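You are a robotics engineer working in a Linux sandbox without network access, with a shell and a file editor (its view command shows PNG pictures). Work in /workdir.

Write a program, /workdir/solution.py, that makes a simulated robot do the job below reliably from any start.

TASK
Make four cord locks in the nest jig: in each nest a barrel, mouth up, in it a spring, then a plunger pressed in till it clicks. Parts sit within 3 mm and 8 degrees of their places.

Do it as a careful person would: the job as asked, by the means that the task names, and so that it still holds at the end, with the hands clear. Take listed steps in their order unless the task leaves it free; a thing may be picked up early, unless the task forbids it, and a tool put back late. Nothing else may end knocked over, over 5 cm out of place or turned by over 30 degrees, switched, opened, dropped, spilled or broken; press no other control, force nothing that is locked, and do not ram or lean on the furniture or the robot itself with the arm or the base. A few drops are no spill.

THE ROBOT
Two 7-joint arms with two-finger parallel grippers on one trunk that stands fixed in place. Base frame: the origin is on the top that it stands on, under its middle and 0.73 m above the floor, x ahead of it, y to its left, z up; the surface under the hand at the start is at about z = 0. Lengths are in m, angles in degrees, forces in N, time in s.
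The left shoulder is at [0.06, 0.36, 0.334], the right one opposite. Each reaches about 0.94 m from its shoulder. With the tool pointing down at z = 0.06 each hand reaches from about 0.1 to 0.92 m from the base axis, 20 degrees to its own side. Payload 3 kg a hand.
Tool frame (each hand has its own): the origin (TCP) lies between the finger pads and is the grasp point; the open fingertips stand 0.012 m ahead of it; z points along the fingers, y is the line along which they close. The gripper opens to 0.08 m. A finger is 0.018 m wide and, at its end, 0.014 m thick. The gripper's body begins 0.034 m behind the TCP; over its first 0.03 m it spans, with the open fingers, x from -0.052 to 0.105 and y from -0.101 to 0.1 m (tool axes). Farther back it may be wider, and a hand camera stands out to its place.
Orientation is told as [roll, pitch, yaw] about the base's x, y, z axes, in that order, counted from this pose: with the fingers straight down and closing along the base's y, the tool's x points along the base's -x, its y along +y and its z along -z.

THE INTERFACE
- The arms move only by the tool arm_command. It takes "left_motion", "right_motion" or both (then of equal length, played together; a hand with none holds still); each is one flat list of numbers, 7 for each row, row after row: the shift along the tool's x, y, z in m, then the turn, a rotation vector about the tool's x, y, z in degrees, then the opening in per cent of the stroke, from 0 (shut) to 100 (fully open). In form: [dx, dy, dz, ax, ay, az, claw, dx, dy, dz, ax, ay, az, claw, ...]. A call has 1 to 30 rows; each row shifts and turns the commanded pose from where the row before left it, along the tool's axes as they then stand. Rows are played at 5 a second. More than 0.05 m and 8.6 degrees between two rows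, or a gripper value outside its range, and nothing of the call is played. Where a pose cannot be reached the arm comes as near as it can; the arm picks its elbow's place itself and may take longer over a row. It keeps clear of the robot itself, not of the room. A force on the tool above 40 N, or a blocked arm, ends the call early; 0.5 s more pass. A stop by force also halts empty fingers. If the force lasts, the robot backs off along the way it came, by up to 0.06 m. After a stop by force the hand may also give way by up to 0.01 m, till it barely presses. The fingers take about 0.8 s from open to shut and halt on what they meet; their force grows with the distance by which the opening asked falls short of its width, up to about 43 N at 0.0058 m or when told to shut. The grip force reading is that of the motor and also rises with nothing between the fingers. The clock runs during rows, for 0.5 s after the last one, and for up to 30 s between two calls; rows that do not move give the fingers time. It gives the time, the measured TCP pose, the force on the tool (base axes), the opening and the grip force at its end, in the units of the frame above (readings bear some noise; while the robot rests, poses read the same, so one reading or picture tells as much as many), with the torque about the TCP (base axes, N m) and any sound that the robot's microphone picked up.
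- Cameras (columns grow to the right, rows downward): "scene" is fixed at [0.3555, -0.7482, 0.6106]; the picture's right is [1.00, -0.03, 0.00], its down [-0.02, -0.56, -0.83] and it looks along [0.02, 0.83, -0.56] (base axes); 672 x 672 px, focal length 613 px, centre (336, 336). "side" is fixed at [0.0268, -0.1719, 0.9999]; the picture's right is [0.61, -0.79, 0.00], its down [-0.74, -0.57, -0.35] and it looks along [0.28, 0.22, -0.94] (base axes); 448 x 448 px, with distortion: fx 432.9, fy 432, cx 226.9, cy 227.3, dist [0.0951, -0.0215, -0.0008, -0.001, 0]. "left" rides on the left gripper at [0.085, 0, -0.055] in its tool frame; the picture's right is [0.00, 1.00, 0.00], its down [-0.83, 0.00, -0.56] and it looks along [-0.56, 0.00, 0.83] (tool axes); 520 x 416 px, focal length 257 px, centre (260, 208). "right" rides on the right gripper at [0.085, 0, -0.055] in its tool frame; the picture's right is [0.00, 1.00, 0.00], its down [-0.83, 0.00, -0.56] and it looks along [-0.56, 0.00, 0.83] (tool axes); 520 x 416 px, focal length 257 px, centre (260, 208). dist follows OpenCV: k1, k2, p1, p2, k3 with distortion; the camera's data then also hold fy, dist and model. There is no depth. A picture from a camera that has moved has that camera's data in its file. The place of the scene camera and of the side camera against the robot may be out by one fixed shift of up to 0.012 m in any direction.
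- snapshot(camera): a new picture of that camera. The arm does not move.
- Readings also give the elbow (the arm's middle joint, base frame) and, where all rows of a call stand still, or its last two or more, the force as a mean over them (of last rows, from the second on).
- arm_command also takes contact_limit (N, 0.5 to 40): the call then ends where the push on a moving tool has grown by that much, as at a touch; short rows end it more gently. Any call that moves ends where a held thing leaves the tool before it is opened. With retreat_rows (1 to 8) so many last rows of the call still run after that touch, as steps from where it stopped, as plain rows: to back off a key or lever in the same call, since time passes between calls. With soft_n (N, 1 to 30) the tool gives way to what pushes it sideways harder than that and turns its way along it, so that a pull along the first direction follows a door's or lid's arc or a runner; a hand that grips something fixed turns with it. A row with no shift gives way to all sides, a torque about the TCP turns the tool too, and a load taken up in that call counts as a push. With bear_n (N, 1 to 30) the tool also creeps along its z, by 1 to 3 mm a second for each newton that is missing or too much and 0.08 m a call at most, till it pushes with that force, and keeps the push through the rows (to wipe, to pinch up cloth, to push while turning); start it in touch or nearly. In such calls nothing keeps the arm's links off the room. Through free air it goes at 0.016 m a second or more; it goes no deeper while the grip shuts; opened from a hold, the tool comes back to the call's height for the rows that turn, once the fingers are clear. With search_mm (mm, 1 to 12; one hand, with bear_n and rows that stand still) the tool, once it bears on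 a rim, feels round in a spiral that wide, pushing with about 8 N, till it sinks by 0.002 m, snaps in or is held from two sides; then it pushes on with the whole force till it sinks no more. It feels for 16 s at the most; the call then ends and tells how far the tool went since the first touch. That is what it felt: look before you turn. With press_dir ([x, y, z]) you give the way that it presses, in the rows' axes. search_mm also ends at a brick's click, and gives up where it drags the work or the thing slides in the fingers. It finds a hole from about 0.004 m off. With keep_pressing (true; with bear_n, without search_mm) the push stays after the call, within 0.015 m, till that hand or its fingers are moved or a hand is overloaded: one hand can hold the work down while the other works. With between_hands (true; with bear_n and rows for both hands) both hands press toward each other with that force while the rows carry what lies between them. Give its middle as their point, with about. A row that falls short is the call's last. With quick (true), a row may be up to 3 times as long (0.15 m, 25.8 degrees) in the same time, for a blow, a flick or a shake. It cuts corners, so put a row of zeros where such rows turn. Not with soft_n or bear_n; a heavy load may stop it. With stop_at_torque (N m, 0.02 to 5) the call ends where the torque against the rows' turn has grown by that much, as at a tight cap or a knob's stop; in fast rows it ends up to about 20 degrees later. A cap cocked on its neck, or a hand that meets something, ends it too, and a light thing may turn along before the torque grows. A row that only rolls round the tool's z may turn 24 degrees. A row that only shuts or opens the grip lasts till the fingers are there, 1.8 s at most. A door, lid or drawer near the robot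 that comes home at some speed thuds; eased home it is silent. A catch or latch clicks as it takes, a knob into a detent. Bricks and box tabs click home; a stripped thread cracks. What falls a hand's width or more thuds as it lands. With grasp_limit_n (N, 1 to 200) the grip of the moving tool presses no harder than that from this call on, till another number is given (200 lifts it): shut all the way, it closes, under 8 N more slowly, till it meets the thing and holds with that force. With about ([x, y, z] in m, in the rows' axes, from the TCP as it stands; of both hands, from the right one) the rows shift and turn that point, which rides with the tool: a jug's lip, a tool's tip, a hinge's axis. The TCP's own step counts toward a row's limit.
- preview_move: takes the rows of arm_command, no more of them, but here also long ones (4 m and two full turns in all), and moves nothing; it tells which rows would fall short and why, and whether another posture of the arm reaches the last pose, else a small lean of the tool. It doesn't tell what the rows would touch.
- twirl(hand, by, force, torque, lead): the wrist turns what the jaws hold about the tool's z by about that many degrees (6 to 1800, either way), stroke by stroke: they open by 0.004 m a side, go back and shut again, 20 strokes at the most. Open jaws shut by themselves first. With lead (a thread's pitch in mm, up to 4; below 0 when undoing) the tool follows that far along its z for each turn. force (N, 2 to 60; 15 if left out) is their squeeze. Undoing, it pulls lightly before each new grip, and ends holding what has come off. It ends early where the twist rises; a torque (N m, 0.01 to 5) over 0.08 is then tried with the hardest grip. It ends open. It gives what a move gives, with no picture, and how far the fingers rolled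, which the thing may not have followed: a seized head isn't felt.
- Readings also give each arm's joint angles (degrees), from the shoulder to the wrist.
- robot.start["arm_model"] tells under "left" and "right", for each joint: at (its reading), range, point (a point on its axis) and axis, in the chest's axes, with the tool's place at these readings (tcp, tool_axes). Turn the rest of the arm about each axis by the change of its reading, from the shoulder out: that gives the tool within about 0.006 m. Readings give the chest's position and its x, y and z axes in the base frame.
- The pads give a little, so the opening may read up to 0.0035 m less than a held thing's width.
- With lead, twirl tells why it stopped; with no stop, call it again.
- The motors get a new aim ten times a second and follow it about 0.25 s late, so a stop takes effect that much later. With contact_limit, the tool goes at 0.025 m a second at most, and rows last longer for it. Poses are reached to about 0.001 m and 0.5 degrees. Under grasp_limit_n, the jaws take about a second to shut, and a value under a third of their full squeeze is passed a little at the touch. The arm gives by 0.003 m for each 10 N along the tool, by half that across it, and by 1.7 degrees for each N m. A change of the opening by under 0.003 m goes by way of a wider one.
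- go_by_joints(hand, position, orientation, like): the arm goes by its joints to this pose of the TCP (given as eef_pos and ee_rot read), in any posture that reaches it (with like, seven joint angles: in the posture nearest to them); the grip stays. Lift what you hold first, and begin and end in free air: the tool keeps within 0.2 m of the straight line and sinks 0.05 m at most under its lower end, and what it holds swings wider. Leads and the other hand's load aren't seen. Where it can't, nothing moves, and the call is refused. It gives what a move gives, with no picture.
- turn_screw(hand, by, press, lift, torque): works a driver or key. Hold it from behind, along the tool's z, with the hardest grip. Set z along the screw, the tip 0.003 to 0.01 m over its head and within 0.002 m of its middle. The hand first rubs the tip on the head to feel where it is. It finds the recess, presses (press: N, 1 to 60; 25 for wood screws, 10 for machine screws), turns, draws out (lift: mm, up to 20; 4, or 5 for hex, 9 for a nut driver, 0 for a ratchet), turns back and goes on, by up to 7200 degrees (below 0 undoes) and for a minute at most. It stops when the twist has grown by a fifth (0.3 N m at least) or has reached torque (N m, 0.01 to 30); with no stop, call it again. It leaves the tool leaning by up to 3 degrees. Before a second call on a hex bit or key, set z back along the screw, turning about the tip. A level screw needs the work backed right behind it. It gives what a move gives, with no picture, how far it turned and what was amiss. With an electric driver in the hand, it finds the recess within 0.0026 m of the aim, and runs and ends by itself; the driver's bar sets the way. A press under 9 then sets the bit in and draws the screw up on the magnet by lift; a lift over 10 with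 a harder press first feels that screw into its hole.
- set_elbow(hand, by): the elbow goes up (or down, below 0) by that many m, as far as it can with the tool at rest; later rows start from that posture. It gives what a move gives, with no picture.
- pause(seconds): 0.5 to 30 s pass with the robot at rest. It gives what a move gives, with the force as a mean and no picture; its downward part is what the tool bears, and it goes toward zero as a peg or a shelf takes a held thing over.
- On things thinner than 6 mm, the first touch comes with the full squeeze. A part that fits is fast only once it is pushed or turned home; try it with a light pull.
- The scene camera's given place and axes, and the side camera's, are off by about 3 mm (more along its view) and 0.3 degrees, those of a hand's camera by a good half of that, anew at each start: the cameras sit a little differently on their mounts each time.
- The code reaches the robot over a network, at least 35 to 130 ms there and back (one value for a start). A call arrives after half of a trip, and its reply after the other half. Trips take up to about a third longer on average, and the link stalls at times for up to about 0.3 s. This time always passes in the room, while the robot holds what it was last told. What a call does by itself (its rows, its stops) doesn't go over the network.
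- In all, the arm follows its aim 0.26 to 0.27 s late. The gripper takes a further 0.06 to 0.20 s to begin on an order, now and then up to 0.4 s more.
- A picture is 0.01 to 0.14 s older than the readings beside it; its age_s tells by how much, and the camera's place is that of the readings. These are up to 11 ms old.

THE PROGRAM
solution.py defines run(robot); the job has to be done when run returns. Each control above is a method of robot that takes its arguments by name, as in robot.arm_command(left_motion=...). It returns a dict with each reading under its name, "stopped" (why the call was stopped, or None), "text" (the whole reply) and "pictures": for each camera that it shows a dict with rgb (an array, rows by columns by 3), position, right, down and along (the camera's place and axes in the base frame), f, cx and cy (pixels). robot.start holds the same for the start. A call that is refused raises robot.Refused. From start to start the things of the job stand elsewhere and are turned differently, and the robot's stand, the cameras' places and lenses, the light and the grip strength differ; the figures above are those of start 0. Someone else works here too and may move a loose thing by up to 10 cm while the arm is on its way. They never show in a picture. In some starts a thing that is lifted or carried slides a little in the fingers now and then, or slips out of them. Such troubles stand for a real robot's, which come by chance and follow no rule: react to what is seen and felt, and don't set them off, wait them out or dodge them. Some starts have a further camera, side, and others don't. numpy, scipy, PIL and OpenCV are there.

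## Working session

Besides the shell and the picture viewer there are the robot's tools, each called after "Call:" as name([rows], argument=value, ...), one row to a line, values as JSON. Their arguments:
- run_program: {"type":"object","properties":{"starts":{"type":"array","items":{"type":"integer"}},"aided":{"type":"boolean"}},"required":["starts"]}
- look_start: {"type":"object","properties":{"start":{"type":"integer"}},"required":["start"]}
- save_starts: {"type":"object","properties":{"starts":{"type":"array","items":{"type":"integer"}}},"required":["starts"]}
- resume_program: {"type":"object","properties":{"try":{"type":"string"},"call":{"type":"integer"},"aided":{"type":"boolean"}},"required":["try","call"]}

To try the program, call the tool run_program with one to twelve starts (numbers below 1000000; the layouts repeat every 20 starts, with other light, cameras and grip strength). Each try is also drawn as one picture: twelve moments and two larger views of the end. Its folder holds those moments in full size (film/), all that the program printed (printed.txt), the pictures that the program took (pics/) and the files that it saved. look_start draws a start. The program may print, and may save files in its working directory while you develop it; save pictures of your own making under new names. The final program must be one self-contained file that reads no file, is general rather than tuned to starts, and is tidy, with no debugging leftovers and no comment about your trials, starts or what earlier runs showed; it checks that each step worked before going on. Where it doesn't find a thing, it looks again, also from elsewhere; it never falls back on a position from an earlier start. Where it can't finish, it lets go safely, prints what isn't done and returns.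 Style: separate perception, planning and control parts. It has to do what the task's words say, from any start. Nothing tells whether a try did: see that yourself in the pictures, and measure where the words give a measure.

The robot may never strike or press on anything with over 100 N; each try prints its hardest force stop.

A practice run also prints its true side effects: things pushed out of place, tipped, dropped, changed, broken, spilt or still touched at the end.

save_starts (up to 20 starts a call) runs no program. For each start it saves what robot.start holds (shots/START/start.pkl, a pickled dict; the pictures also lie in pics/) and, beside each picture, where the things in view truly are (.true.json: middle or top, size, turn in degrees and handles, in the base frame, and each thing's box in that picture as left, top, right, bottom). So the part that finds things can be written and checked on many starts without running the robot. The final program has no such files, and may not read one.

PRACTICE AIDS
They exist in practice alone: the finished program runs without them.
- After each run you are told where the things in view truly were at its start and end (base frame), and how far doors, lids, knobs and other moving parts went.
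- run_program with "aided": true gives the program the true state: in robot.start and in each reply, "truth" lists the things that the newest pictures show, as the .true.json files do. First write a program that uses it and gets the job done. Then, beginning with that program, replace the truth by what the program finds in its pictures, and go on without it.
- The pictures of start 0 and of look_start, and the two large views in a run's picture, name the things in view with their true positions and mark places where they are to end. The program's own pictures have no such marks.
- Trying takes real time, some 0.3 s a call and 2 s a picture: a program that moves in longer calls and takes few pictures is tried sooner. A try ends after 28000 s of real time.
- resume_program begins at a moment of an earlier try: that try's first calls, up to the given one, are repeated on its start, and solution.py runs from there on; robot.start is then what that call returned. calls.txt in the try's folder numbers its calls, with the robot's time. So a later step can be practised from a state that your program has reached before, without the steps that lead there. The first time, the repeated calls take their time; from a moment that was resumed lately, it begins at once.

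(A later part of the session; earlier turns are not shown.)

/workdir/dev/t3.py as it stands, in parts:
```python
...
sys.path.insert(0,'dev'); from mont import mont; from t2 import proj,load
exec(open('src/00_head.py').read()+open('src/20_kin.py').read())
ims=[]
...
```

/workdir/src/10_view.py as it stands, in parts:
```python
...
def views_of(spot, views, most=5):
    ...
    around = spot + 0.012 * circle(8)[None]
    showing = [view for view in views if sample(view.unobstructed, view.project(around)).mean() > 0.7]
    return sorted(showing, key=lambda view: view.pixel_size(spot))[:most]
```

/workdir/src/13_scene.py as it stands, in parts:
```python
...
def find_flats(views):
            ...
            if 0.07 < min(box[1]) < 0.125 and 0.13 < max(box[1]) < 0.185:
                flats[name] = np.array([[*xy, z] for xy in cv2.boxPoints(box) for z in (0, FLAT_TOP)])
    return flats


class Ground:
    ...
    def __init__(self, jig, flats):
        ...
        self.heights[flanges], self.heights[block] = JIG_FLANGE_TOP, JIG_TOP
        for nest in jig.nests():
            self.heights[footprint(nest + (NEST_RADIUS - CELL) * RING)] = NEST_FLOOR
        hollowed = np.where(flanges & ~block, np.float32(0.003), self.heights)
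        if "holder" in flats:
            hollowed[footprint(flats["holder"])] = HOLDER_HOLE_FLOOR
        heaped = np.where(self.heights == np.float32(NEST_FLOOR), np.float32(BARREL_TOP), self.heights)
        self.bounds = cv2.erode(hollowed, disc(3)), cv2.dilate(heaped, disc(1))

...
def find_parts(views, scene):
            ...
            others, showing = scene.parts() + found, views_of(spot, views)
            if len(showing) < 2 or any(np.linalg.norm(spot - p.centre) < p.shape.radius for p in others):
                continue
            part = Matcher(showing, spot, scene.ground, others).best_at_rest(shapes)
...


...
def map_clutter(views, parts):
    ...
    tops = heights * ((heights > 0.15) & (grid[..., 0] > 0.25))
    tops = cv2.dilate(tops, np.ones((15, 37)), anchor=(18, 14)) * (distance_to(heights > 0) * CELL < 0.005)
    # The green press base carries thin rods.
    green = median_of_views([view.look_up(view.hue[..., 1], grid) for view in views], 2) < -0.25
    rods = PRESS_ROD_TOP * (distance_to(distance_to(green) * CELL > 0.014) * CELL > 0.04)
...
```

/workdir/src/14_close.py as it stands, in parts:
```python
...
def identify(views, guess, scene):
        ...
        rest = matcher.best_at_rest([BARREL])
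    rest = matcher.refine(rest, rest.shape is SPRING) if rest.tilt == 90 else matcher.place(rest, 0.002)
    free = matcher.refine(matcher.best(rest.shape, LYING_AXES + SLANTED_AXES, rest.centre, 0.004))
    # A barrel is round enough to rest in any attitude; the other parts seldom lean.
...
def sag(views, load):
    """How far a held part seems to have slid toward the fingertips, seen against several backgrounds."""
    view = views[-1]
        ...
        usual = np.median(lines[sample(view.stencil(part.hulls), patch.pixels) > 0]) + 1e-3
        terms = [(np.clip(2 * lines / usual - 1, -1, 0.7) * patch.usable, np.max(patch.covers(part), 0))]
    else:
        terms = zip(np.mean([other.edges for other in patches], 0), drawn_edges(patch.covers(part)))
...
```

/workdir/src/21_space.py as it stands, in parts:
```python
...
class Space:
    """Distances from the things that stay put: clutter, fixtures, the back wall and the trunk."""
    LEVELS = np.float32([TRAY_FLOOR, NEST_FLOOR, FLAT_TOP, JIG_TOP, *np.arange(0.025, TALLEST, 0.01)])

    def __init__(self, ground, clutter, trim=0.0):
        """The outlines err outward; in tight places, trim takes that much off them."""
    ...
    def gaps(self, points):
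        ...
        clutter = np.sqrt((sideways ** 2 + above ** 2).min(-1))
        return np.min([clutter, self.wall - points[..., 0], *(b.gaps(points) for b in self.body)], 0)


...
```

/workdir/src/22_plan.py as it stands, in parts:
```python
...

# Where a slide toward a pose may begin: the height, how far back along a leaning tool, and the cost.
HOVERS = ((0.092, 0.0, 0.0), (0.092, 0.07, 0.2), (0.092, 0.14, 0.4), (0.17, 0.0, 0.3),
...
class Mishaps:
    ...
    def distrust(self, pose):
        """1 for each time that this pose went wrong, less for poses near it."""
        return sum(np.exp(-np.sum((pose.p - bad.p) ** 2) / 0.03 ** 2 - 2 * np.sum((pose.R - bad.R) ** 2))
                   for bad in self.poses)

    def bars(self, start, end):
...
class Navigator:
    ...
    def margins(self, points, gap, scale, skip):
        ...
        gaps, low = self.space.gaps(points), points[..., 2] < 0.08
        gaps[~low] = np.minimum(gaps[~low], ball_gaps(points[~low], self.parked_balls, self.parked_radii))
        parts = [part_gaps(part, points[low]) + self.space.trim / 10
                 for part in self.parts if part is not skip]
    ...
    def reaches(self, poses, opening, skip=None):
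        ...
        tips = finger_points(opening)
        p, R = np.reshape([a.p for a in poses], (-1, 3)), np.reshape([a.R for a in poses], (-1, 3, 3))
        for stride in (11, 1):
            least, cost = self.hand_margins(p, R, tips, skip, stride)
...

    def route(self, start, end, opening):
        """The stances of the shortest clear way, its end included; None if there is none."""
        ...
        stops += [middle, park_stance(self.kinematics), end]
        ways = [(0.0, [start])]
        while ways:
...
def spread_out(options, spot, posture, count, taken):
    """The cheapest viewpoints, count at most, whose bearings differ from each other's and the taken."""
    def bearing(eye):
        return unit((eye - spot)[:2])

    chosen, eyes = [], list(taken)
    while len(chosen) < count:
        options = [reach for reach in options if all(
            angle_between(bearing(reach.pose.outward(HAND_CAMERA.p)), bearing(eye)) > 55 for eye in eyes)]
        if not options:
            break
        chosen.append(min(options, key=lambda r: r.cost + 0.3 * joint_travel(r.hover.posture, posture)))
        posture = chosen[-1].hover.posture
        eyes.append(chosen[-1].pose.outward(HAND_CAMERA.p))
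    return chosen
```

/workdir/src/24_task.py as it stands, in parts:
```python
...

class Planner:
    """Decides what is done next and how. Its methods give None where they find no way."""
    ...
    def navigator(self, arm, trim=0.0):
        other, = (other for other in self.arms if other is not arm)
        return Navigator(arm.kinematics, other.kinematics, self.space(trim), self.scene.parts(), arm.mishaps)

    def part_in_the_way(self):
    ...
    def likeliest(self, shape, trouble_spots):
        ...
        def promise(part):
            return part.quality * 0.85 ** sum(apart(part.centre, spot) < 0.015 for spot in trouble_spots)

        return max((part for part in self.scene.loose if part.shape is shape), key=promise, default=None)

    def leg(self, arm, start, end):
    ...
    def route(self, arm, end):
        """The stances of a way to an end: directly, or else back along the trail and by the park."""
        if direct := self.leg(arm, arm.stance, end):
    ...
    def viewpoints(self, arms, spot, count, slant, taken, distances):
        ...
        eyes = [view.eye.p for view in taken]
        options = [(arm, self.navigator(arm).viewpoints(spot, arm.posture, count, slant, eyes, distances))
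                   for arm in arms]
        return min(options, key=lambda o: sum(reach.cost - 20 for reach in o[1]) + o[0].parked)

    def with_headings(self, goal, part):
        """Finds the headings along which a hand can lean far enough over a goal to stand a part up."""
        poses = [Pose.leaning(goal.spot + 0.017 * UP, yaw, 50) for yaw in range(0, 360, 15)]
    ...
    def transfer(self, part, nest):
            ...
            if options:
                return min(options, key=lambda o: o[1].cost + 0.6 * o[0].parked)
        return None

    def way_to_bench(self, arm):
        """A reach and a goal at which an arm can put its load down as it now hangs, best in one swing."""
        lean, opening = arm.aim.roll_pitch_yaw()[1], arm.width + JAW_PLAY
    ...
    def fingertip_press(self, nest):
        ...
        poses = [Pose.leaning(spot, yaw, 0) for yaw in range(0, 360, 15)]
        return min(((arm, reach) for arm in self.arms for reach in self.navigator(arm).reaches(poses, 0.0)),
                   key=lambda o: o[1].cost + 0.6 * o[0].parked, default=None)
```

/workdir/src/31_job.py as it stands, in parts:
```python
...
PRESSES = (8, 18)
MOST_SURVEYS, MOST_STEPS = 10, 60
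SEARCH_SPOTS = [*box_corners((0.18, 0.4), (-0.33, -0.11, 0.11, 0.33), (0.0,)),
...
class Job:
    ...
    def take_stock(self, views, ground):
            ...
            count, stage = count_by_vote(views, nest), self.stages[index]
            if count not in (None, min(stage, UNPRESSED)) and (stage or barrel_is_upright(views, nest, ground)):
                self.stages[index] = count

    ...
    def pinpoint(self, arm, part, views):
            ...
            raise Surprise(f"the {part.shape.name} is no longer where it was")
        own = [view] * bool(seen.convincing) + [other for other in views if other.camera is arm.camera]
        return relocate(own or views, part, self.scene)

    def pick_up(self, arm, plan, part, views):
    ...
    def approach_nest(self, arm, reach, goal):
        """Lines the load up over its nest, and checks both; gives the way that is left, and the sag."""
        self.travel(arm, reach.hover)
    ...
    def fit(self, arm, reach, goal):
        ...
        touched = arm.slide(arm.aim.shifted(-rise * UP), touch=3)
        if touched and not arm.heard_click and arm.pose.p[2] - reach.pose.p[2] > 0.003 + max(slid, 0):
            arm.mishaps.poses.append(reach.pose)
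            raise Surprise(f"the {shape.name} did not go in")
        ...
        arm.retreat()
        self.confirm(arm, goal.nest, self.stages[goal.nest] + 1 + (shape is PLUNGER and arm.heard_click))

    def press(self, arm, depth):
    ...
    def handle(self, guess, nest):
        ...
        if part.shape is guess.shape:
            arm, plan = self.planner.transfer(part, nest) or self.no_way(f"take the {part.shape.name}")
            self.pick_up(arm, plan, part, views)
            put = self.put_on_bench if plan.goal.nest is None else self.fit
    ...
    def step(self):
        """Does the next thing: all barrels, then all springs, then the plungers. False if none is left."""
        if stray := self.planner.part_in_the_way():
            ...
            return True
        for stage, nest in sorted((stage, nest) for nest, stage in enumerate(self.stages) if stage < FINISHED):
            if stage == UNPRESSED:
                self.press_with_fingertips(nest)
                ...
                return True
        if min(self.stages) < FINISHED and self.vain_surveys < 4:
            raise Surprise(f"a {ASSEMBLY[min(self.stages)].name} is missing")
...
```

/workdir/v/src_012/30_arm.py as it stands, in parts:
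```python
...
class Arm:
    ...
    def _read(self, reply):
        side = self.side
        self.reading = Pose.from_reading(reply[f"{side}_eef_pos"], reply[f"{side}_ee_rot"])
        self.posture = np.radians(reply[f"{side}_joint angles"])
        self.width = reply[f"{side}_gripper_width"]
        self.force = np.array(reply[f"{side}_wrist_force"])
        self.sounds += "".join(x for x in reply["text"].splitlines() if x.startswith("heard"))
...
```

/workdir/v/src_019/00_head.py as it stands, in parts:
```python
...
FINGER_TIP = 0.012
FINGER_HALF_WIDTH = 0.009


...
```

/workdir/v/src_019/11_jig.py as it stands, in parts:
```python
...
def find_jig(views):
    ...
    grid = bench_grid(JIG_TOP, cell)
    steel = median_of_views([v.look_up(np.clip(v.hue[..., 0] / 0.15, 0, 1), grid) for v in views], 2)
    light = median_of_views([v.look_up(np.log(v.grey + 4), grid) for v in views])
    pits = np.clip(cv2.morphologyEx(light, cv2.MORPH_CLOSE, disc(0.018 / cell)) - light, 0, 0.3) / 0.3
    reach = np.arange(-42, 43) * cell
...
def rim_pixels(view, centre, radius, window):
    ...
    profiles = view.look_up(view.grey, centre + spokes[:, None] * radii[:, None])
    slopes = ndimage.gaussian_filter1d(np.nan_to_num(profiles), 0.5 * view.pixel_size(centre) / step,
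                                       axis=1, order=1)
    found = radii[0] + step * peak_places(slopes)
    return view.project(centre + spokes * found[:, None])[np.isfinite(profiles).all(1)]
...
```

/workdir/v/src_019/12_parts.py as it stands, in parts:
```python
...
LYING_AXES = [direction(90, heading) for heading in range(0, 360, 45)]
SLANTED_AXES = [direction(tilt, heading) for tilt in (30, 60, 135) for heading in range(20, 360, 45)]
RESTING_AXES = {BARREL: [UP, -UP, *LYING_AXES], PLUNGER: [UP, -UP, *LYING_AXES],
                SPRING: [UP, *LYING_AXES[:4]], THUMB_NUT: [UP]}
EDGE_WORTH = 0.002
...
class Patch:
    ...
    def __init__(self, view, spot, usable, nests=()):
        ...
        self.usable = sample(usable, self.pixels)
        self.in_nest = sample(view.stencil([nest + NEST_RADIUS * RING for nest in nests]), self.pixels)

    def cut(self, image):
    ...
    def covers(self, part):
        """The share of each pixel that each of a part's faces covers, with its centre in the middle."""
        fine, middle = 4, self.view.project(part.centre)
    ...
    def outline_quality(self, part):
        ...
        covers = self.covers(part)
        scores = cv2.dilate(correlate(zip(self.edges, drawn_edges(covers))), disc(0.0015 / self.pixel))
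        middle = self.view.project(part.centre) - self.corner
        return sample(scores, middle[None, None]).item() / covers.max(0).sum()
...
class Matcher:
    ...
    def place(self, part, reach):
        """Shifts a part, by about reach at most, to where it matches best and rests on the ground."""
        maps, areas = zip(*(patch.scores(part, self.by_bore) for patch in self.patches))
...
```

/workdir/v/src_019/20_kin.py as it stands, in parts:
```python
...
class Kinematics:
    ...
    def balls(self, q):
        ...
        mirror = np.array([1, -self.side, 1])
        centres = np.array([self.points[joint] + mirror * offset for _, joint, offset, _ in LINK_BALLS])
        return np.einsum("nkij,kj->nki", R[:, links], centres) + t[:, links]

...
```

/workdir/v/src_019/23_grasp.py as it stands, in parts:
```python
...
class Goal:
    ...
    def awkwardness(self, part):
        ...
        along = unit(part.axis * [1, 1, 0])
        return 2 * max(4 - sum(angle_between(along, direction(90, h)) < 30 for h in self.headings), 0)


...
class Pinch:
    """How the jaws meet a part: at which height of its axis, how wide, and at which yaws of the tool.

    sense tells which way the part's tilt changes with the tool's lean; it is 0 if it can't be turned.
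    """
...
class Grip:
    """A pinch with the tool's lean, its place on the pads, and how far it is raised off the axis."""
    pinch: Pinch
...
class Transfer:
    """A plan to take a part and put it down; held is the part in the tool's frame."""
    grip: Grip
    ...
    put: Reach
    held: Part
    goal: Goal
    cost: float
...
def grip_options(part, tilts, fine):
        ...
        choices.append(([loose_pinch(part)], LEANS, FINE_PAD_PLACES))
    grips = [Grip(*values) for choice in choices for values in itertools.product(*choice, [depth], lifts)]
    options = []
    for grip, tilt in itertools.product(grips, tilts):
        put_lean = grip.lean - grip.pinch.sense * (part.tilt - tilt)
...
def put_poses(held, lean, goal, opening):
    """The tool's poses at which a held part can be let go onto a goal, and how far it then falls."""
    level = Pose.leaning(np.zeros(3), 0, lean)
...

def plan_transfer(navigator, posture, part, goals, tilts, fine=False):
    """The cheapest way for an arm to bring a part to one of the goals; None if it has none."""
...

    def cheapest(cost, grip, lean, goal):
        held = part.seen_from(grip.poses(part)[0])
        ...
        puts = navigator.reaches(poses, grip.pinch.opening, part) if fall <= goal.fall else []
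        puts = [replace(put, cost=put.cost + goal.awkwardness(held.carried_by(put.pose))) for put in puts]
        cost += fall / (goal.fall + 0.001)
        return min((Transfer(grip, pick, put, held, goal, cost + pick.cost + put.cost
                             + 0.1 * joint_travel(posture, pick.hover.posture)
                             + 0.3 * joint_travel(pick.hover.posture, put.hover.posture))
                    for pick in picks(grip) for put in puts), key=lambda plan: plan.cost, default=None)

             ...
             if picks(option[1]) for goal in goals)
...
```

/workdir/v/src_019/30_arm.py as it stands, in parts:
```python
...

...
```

```bash
cd /workdir; cp -r src v/src_021; python3 - <<'E'
import sys; sys.path.insert(0,'dev')
from ed import *
sub('00_head.py',('FINGER_HALF_WIDTH = 0.009\n',''))
sub('10_view.py',('''    showing = [view for view in views if sample(view.unobstructed, view.project(around)).mean() > 0.7]
''','''    showing = [view for view in views
               if sample(view.unobstructed, view.project(around)).mean() > 0.7]
'''))
sub('11_jig.py',('''median_of_views([v.look_up(np.clip(v.hue[..., 0] / 0.15, 0, 1), grid) for v in views], 2)''','''median_of_views([v.look_up((v.hue[..., 0] / 0.15).clip(0, 1), grid) for v in views], 2)'''),
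('''np.clip(cv2.morphologyEx(light, cv2.MORPH_CLOSE, disc(0.018 / cell)) - light, 0, 0.3) / 0.3''','''cv2.morphologyEx(light, cv2.MORPH_BLACKHAT, disc(0.018 / cell)).clip(0, 0.3) / 0.3'''),
('''    slopes = ndimage.gaussian_filter1d(np.nan_to_num(profiles), 0.5 * view.pixel_size(centre) / step,
                                       axis=1, order=1)
''','''    sigma = 0.5 * view.pixel_size(centre) / step
    slopes = ndimage.gaussian_filter1d(np.nan_to_num(profiles), sigma, axis=1, order=1)
'''))
sub('12_parts.py',('''SLANTED_AXES = [direction(tilt, heading) for tilt in (30, 60, 135) for heading in range(20, 360, 45)]
''','''SLANTED_AXES = [direction(tilt, heading)
                for tilt in (30, 60, 135) for heading in range(20, 360, 45)]
'''),('''        self.in_nest = sample(view.stencil([nest + NEST_RADIUS * RING for nest in nests]), self.pixels)
''','''        rims = [nest + NEST_RADIUS * RING for nest in nests]
        self.in_nest = sample(view.stencil(rims), self.pixels)
'''),('''The share of each pixel that each of a part's faces covers, with its centre in the middle.''','''The share of each pixel round a part's centre that each of its faces covers.'''),
('''        scores = cv2.dilate(correlate(zip(self.edges, drawn_edges(covers))), disc(0.0015 / self.pixel))
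''','''        scores = correlate(zip(self.edges, drawn_edges(covers)))
        scores = cv2.dilate(scores, disc(0.0015 / self.pixel))
'''),('''Shifts a part, by about reach at most, to where it matches best and rests on the ground.''','''Shifts a part, by about reach at most, to where it matches best on the ground.'''))
sub('13_scene.py',('''                flats[name] = np.array([[*xy, z] for xy in cv2.boxPoints(box) for z in (0, FLAT_TOP)])
''','''                outline = cv2.boxPoints(box)
                flats[name] = np.array([[*xy, z] for xy in outline for z in (0, FLAT_TOP)])
'''),('''        heaped = np.where(self.heights == np.float32(NEST_FLOOR), np.float32(BARREL_TOP), self.heights)
''','''        heaped = np.where(nests, np.float32(BARREL_TOP), self.heights)
'''),('''        for nest in jig.nests():
            self.heights[footprint(nest + (NEST_RADIUS - CELL) * RING)] = NEST_FLOOR
''','''        nests = np.any([footprint(nest + (NEST_RADIUS - CELL) * RING) for nest in jig.nests()], 0)
        self.heights[nests] = NEST_FLOOR
'''),('''            if len(showing) < 2 or any(np.linalg.norm(spot - p.centre) < p.shape.radius for p in others):
''','''            taken = any(np.linalg.norm(spot - part.centre) < part.shape.radius for part in others)
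            if taken or len(showing) < 2:
'''),('''    tops = cv2.dilate(tops, np.ones((15, 37)), anchor=(18, 14)) * (distance_to(heights > 0) * CELL < 0.005)
''','''    tops = cv2.dilate(tops, np.ones((15, 37)), anchor=(18, 14))
    tops *= distance_to(heights > 0) * CELL < 0.005
'''))
sub('14_close.py',('''    rest = matcher.refine(rest, rest.shape is SPRING) if rest.tilt == 90 else matcher.place(rest, 0.002)
''','''    if rest.tilt == 90:
        rest = matcher.refine(rest, level=rest.shape is SPRING)
    else:
        rest = matcher.place(rest, 0.002)
'''),('''How far a held part seems to have slid toward the fingertips, seen against several backgrounds.''','''How far a held part seems to have slid in the fingers, seen against several backgrounds.'''),
('''        terms = [(np.clip(2 * lines / usual - 1, -1, 0.7) * patch.usable, np.max(patch.covers(part), 0))]
''','''        coils = np.clip(2 * lines / usual - 1, -1, 0.7) * patch.usable
        terms = [(coils, patch.covers(part).max(0))]
'''))
sub('20_kin.py',('''        centres = np.array([self.points[joint] + mirror * offset for _, joint, offset, _ in LINK_BALLS])
''','''        centres = [self.points[joint] + mirror * offset for _, joint, offset, _ in LINK_BALLS]
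'''))
sub('21_space.py',('''    LEVELS = np.float32([TRAY_FLOOR, NEST_FLOOR, FLAT_TOP, JIG_TOP, *np.arange(0.025, TALLEST, 0.01)])
''','''    LEVELS = np.float32([TRAY_FLOOR, NEST_FLOOR, FLAT_TOP, JIG_TOP,
                         *np.arange(0.025, TALLEST, 0.01)])
'''),('''        return np.min([clutter, self.wall - points[..., 0], *(b.gaps(points) for b in self.body)], 0)
''','''        body = [block.gaps(points) for block in self.body]
        return np.min([clutter, self.wall - points[..., 0], *body], 0)
'''))
sub('22_plan.py',('''# Where a slide toward a pose may begin: the height, how far back along a leaning tool, and the cost.''','''# Where a slide to a pose may begin: the height, how far back along a leaning tool, and the cost.'''),
('''        return sum(np.exp(-np.sum((pose.p - bad.p) ** 2) / 0.03 ** 2 - 2 * np.sum((pose.R - bad.R) ** 2))
                   for bad in self.poses)
''','''        return sum(np.exp(-np.sum((pose.p - bad.p) ** 2) / 0.03 ** 2
                          - 2 * np.sum((pose.R - bad.R) ** 2)) for bad in self.poses)
'''),('''        gaps[~low] = np.minimum(gaps[~low], ball_gaps(points[~low], self.parked_balls, self.parked_radii))
''','''        other_arm = ball_gaps(points[~low], self.parked_balls, self.parked_radii)
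        gaps[~low] = np.minimum(gaps[~low], other_arm)
'''),('''        p, R = np.reshape([a.p for a in poses], (-1, 3)), np.reshape([a.R for a in poses], (-1, 3, 3))
''','''        p = np.reshape([pose.p for pose in poses], (-1, 3))
        R = np.reshape([pose.R for pose in poses], (-1, 3, 3))
'''),('''The cheapest viewpoints, count at most, whose bearings differ from each other's and the taken.''','''The cheapest viewpoints, count at most, at bearings apart from each other and those taken.'''),
('''        options = [reach for reach in options if all(
            angle_between(bearing(reach.pose.outward(HAND_CAMERA.p)), bearing(eye)) > 55 for eye in eyes)]
        if not options:
            break
        chosen.append(min(options, key=lambda r: r.cost + 0.3 * joint_travel(r.hover.posture, posture)))
        posture = chosen[-1].hover.posture
        eyes.append(chosen[-1].pose.outward(HAND_CAMERA.p))
''','''        best = min(options, key=lambda r: r.cost + 0.3 * joint_travel(r.hover.posture, posture))
        chosen.append(best)
        eyes.append(best.pose.outward(HAND_CAMERA.p))
        posture = best.hover.posture
'''),('''    def bearing(eye):
        return unit((eye - spot)[:2])
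''','''    def is_new(reach):
        bearing = unit((reach.pose.outward(HAND_CAMERA.p) - spot)[:2])
        return all(angle_between(bearing, unit((eye - spot)[:2])) > 55 for eye in eyes)
'''),('''    while len(chosen) < count:
''','''    while len(chosen) < count and (options := list(filter(is_new, options))):
'''))
between('22_plan.py','    def route(self, start, end, opening):','        ways = [(0.0, [start])]','''    def stopovers(self, start, end, opening):
        """Stances in free air that may serve on the way: higher up, or nearer to the middle."""
        halfway = (start.posture + end.posture) / 2
        _, _, p, R = self.kinematics.chain(halfway[None])
        middle = own_side_stance(self.kinematics, 0.33, 0.05, 0.35, 0, 0)
        poses, seeds = [], []
        for stance in (start, Stance(Pose(p[0], R[0]), halfway), end):
            inward, height = (middle.pose.p - stance.pose.p) * [1, 1, 0], stance.pose.p[2]
            for z, share in ((0.13, 0), (0.22, 0), (0.35, 0), (0.1, 0.3), (0.15, 0.7)):
                poses.append(stance.pose.shifted(share * inward + max(z - height, 0) * UP))
                seeds.append(stance.posture)
        postures, good = self.kinematics.solve(poses, np.array(seeds))
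        good &= self.swing_margins(postures, opening) > FREE_AIR
        stops = [Stance(poses[i], postures[i]) for i in np.flatnonzero(good)]
        return stops + [middle, park_stance(self.kinematics)]

    def route(self, start, end, opening):
        """The stances of the shortest clear way, its end included; None if there is none."""
        if self.can_swing(start, end, opening):
            return [end]
        stops = self.stopovers(start, end, opening) + [end]
''')
sub('23_grasp.py',('''        return 2 * max(4 - sum(angle_between(along, direction(90, h)) < 30 for h in self.headings), 0)
''','''        usable = sum(angle_between(along, direction(90, heading)) < 30 for heading in self.headings)
        return 2 * max(4 - usable, 0)
'''),('''How the jaws meet a part: at which height of its axis, how wide, and at which yaws of the tool.''','''How the jaws meet a part: at which height of its axis, how wide, and at which yaws.'''),
('''sense tells which way the part's tilt changes with the tool's lean; it is 0 if it can't be turned.''','''sense tells which way the part's tilt changes with the tool's lean; 0 if it can't be turned.'''),
('''A pinch with the tool's lean, its place on the pads, and how far it is raised off the axis.''','''A pinch with the tool's lean, its place on the pads, and its lift off the part's axis.'''),
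('''    grips = [Grip(*values) for choice in choices for values in itertools.product(*choice, [depth], lifts)]
''','''    grips = [Grip(*values) for choice in choices
             for values in itertools.product(*choice, [depth], lifts)]
'''),('''The tool's poses at which a held part can be let go onto a goal, and how far it then falls.''','''The tool's poses at which a held part can be let go onto a goal, and how far it falls.'''),
('''        puts = [replace(put, cost=put.cost + goal.awkwardness(held.carried_by(put.pose))) for put in puts]
''','''        puts = [replace(put, cost=put.cost + goal.awkwardness(held.carried_by(put.pose)))
                for put in puts]
'''),('''        return min((Transfer(grip, pick, put, held, goal, cost + pick.cost + put.cost
                             + 0.1 * joint_travel(posture, pick.hover.posture)
                             + 0.3 * joint_travel(pick.hover.posture, put.hover.posture))
                    for pick in picks(grip) for put in puts), key=lambda plan: plan.cost, default=None)
''','''        return cheapest(Transfer(grip, pick, put, goal, cost + pick.cost + put.cost
                                 + 0.1 * joint_travel(posture, pick.hover.posture)
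                                 + 0.3 * joint_travel(pick.hover.posture, put.hover.posture))
                        for pick in picks(grip) for put in puts)
'''),('def cheapest(cost, grip, lean, goal):','def best_plan(cost, grip, lean, goal):'),('plans = (cheapest(*option, goal)','plans = (best_plan(*option, goal)'),
('''    return min(itertools.islice(filter(None, plans), 12 if fine else 5),
               key=lambda plan: plan.cost, default=None)
''','''    return cheapest(itertools.islice(filter(None, plans), 12 if fine else 5))
'''),('''def plan_transfer(''','''def cheapest(plans):
    return min(plans, key=lambda plan: plan.cost, default=None)


def plan_transfer('''),('''put it down; held is the part in the tool's frame.''','put it down.'),('    held: Part\n',''))
sub('24_task.py',('''        other, = (other for other in self.arms if other is not arm)
        return Navigator(arm.kinematics, other.kinematics, self.space(trim), self.scene.parts(), arm.mishaps)
''','''        parked, = (other.kinematics for other in self.arms if other is not arm)
        return Navigator(arm.kinematics, parked, self.space(trim), self.scene.parts(), arm.mishaps)
'''),('''            return part.quality * 0.85 ** sum(apart(part.centre, spot) < 0.015 for spot in trouble_spots)

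        return max((part for part in self.scene.loose if part.shape is shape), key=promise, default=None)
''','''            troubles = sum(apart(part.centre, spot) < 0.015 for spot in trouble_spots)
            return (part.quality + 0.2) * 0.85 ** troubles

        parts = [part for part in self.scene.loose if part.shape is shape]
        return max(parts, key=promise, default=None)
'''),('''The stances of a way to an end: directly, or else back along the trail and by the park.''','''The stances of a way to an end: direct, or else back along the trail and by the park.'''),
('''        options = [(arm, self.navigator(arm).viewpoints(spot, arm.posture, count, slant, eyes, distances))
                   for arm in arms]
        return min(options, key=lambda o: sum(reach.cost - 20 for reach in o[1]) + o[0].parked)
''','''        options = {arm: self.navigator(arm).viewpoints(
            spot, arm.posture, count, slant, eyes, distances) for arm in arms}
        best = min(arms, key=lambda arm: sum(r.cost - 20 for r in options[arm]) + arm.parked)
        return best, options[best]
'''),('''Finds the headings along which a hand can lean far enough over a goal to stand a part up.''','''Finds the headings along which a hand can lean enough over a goal to stand a part up.'''),
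('''A reach and a goal at which an arm can put its load down as it now hangs, best in one swing.''','''A reach and a goal at which an arm can put its load down, if possible one swing away.'''),
('''        return min(((arm, reach) for arm in self.arms for reach in self.navigator(arm).reaches(poses, 0.0)),
                   key=lambda o: o[1].cost + 0.6 * o[0].parked, default=None)
''','''        return handiest([(arm, reach) for arm in self.arms
                         for reach in self.navigator(arm).reaches(poses, 0.0)])
'''),('''                return min(options, key=lambda o: o[1].cost + 0.6 * o[0].parked)
''','''                return handiest(options)
'''),('''class Planner:''','''def handiest(options):
    """The cheapest pair of an arm and its plan; the arm that is out already is favoured."""
    return min(options, key=lambda option: option[1].cost + 0.6 * option[0].parked, default=None)


class Planner:'''))
sub('30_arm.py',('''        self.reading = Pose.from_reading(reply[f"{self.side}_eef_pos"], reply[f"{self.side}_ee_rot"])
        self.posture = np.radians(reply[f"{self.side}_joint angles"])
        self.width = reply[f"{self.side}_gripper_width"]
''','''        side = self.side
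        self.reading = Pose.from_reading(reply[f"{side}_eef_pos"], reply[f"{side}_ee_rot"])
        self.posture = np.radians(reply[f"{side}_joint angles"])
        self.width = reply[f"{side}_gripper_width"]
'''),('''        load = self.load
        if load and (self.width < 1.1 * load.shape.radius or "left the tool" in (reply["stopped"] or "")):
''','''        load, stop = self.load, reply["stopped"] or ""
        if load and (self.width < 1.1 * load.shape.radius or "left the tool" in stop):
'''),('''        if reply["stopped"] and not touched:
            raise Surprise(f"a move ended early ({reply['stopped']})")
''','''        if stop and not touched:
            raise Surprise(f"a move ended early ({stop})")
'''))
sub('31_job.py',('''            if count not in (None, min(stage, UNPRESSED)) and (stage or barrel_is_upright(views, nest, ground)):
''','''            differs = count not in (None, min(stage, UNPRESSED))
            if differs and (stage or barrel_is_upright(views, nest, ground)):
'''),('''        own = [view] * bool(seen.convincing) + [other for other in views if other.camera is arm.camera]
        return relocate(own or views, part, self.scene)
''','''        own = [other for other in views if other.camera is arm.camera]
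        return relocate([view, *own] if seen.convincing else own or views, part, self.scene)
'''),('''Lines the load up over its nest, and checks both; gives the way that is left, and the sag.''','''Lines the load up over its nest and checks both; gives the way left and the sag.'''),
('''        if touched and not arm.heard_click and arm.pose.p[2] - reach.pose.p[2] > 0.003 + max(slid, 0):
''','''        short = arm.pose.p[2] - reach.pose.p[2] - max(slid, 0)
        if touched and not arm.heard_click and short > 0.003:
'''),('''        self.confirm(arm, goal.nest, self.stages[goal.nest] + 1 + (shape is PLUNGER and arm.heard_click))
''','''        clicked = shape is PLUNGER and arm.heard_click
        self.confirm(arm, goal.nest, FINISHED if clicked else self.stages[goal.nest] + 1)
'''),('''            arm, plan = self.planner.transfer(part, nest) or self.no_way(f"take the {part.shape.name}")
''','''            arm, plan = (self.planner.transfer(part, nest)
                         or self.no_way(f"take the {part.shape.name}"))
'''),('''Does the next thing: all barrels, then all springs, then the plungers. False if none is left.''','''Does the next thing: barrels first, then springs, then plungers. False if none is left.'''[:0]+'''Does the next thing: barrels, then springs, then plungers. False if none is left.'''),
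('''        for stage, nest in sorted((stage, nest) for nest, stage in enumerate(self.stages) if stage < FINISHED):
''','''        unfinished = [(stage, nest) for nest, stage in enumerate(self.stages) if stage < FINISHED]
        for stage, nest in sorted(unfinished):
'''),('if min(self.stages) < FINISHED and self.vain_surveys < 4:','if unfinished and self.vain_surveys < MOST_VAIN_SURVEYS:'),
('MOST_SURVEYS, MOST_STEPS = 10, 60','MOST_SURVEYS, MOST_VAIN_SURVEYS, MOST_STEPS = 12, 4, 60'))
E
python3 dev/lint.py; awk 'length>100{print substr(FILENAME,5,2)":"FNR":"$0}' src/*.py; cd dev; python3 t90.py 020_start200 > ../v/t90_after.txt; diff <(tail -15 ../v/t90_before.txt) <(tail -15 ../v/t90_after.txt); cd ..; cat src/*.py > solution.py
```

```text
once: []
2150 lines; >100: 0 >105: 0 >110: 0 100
```

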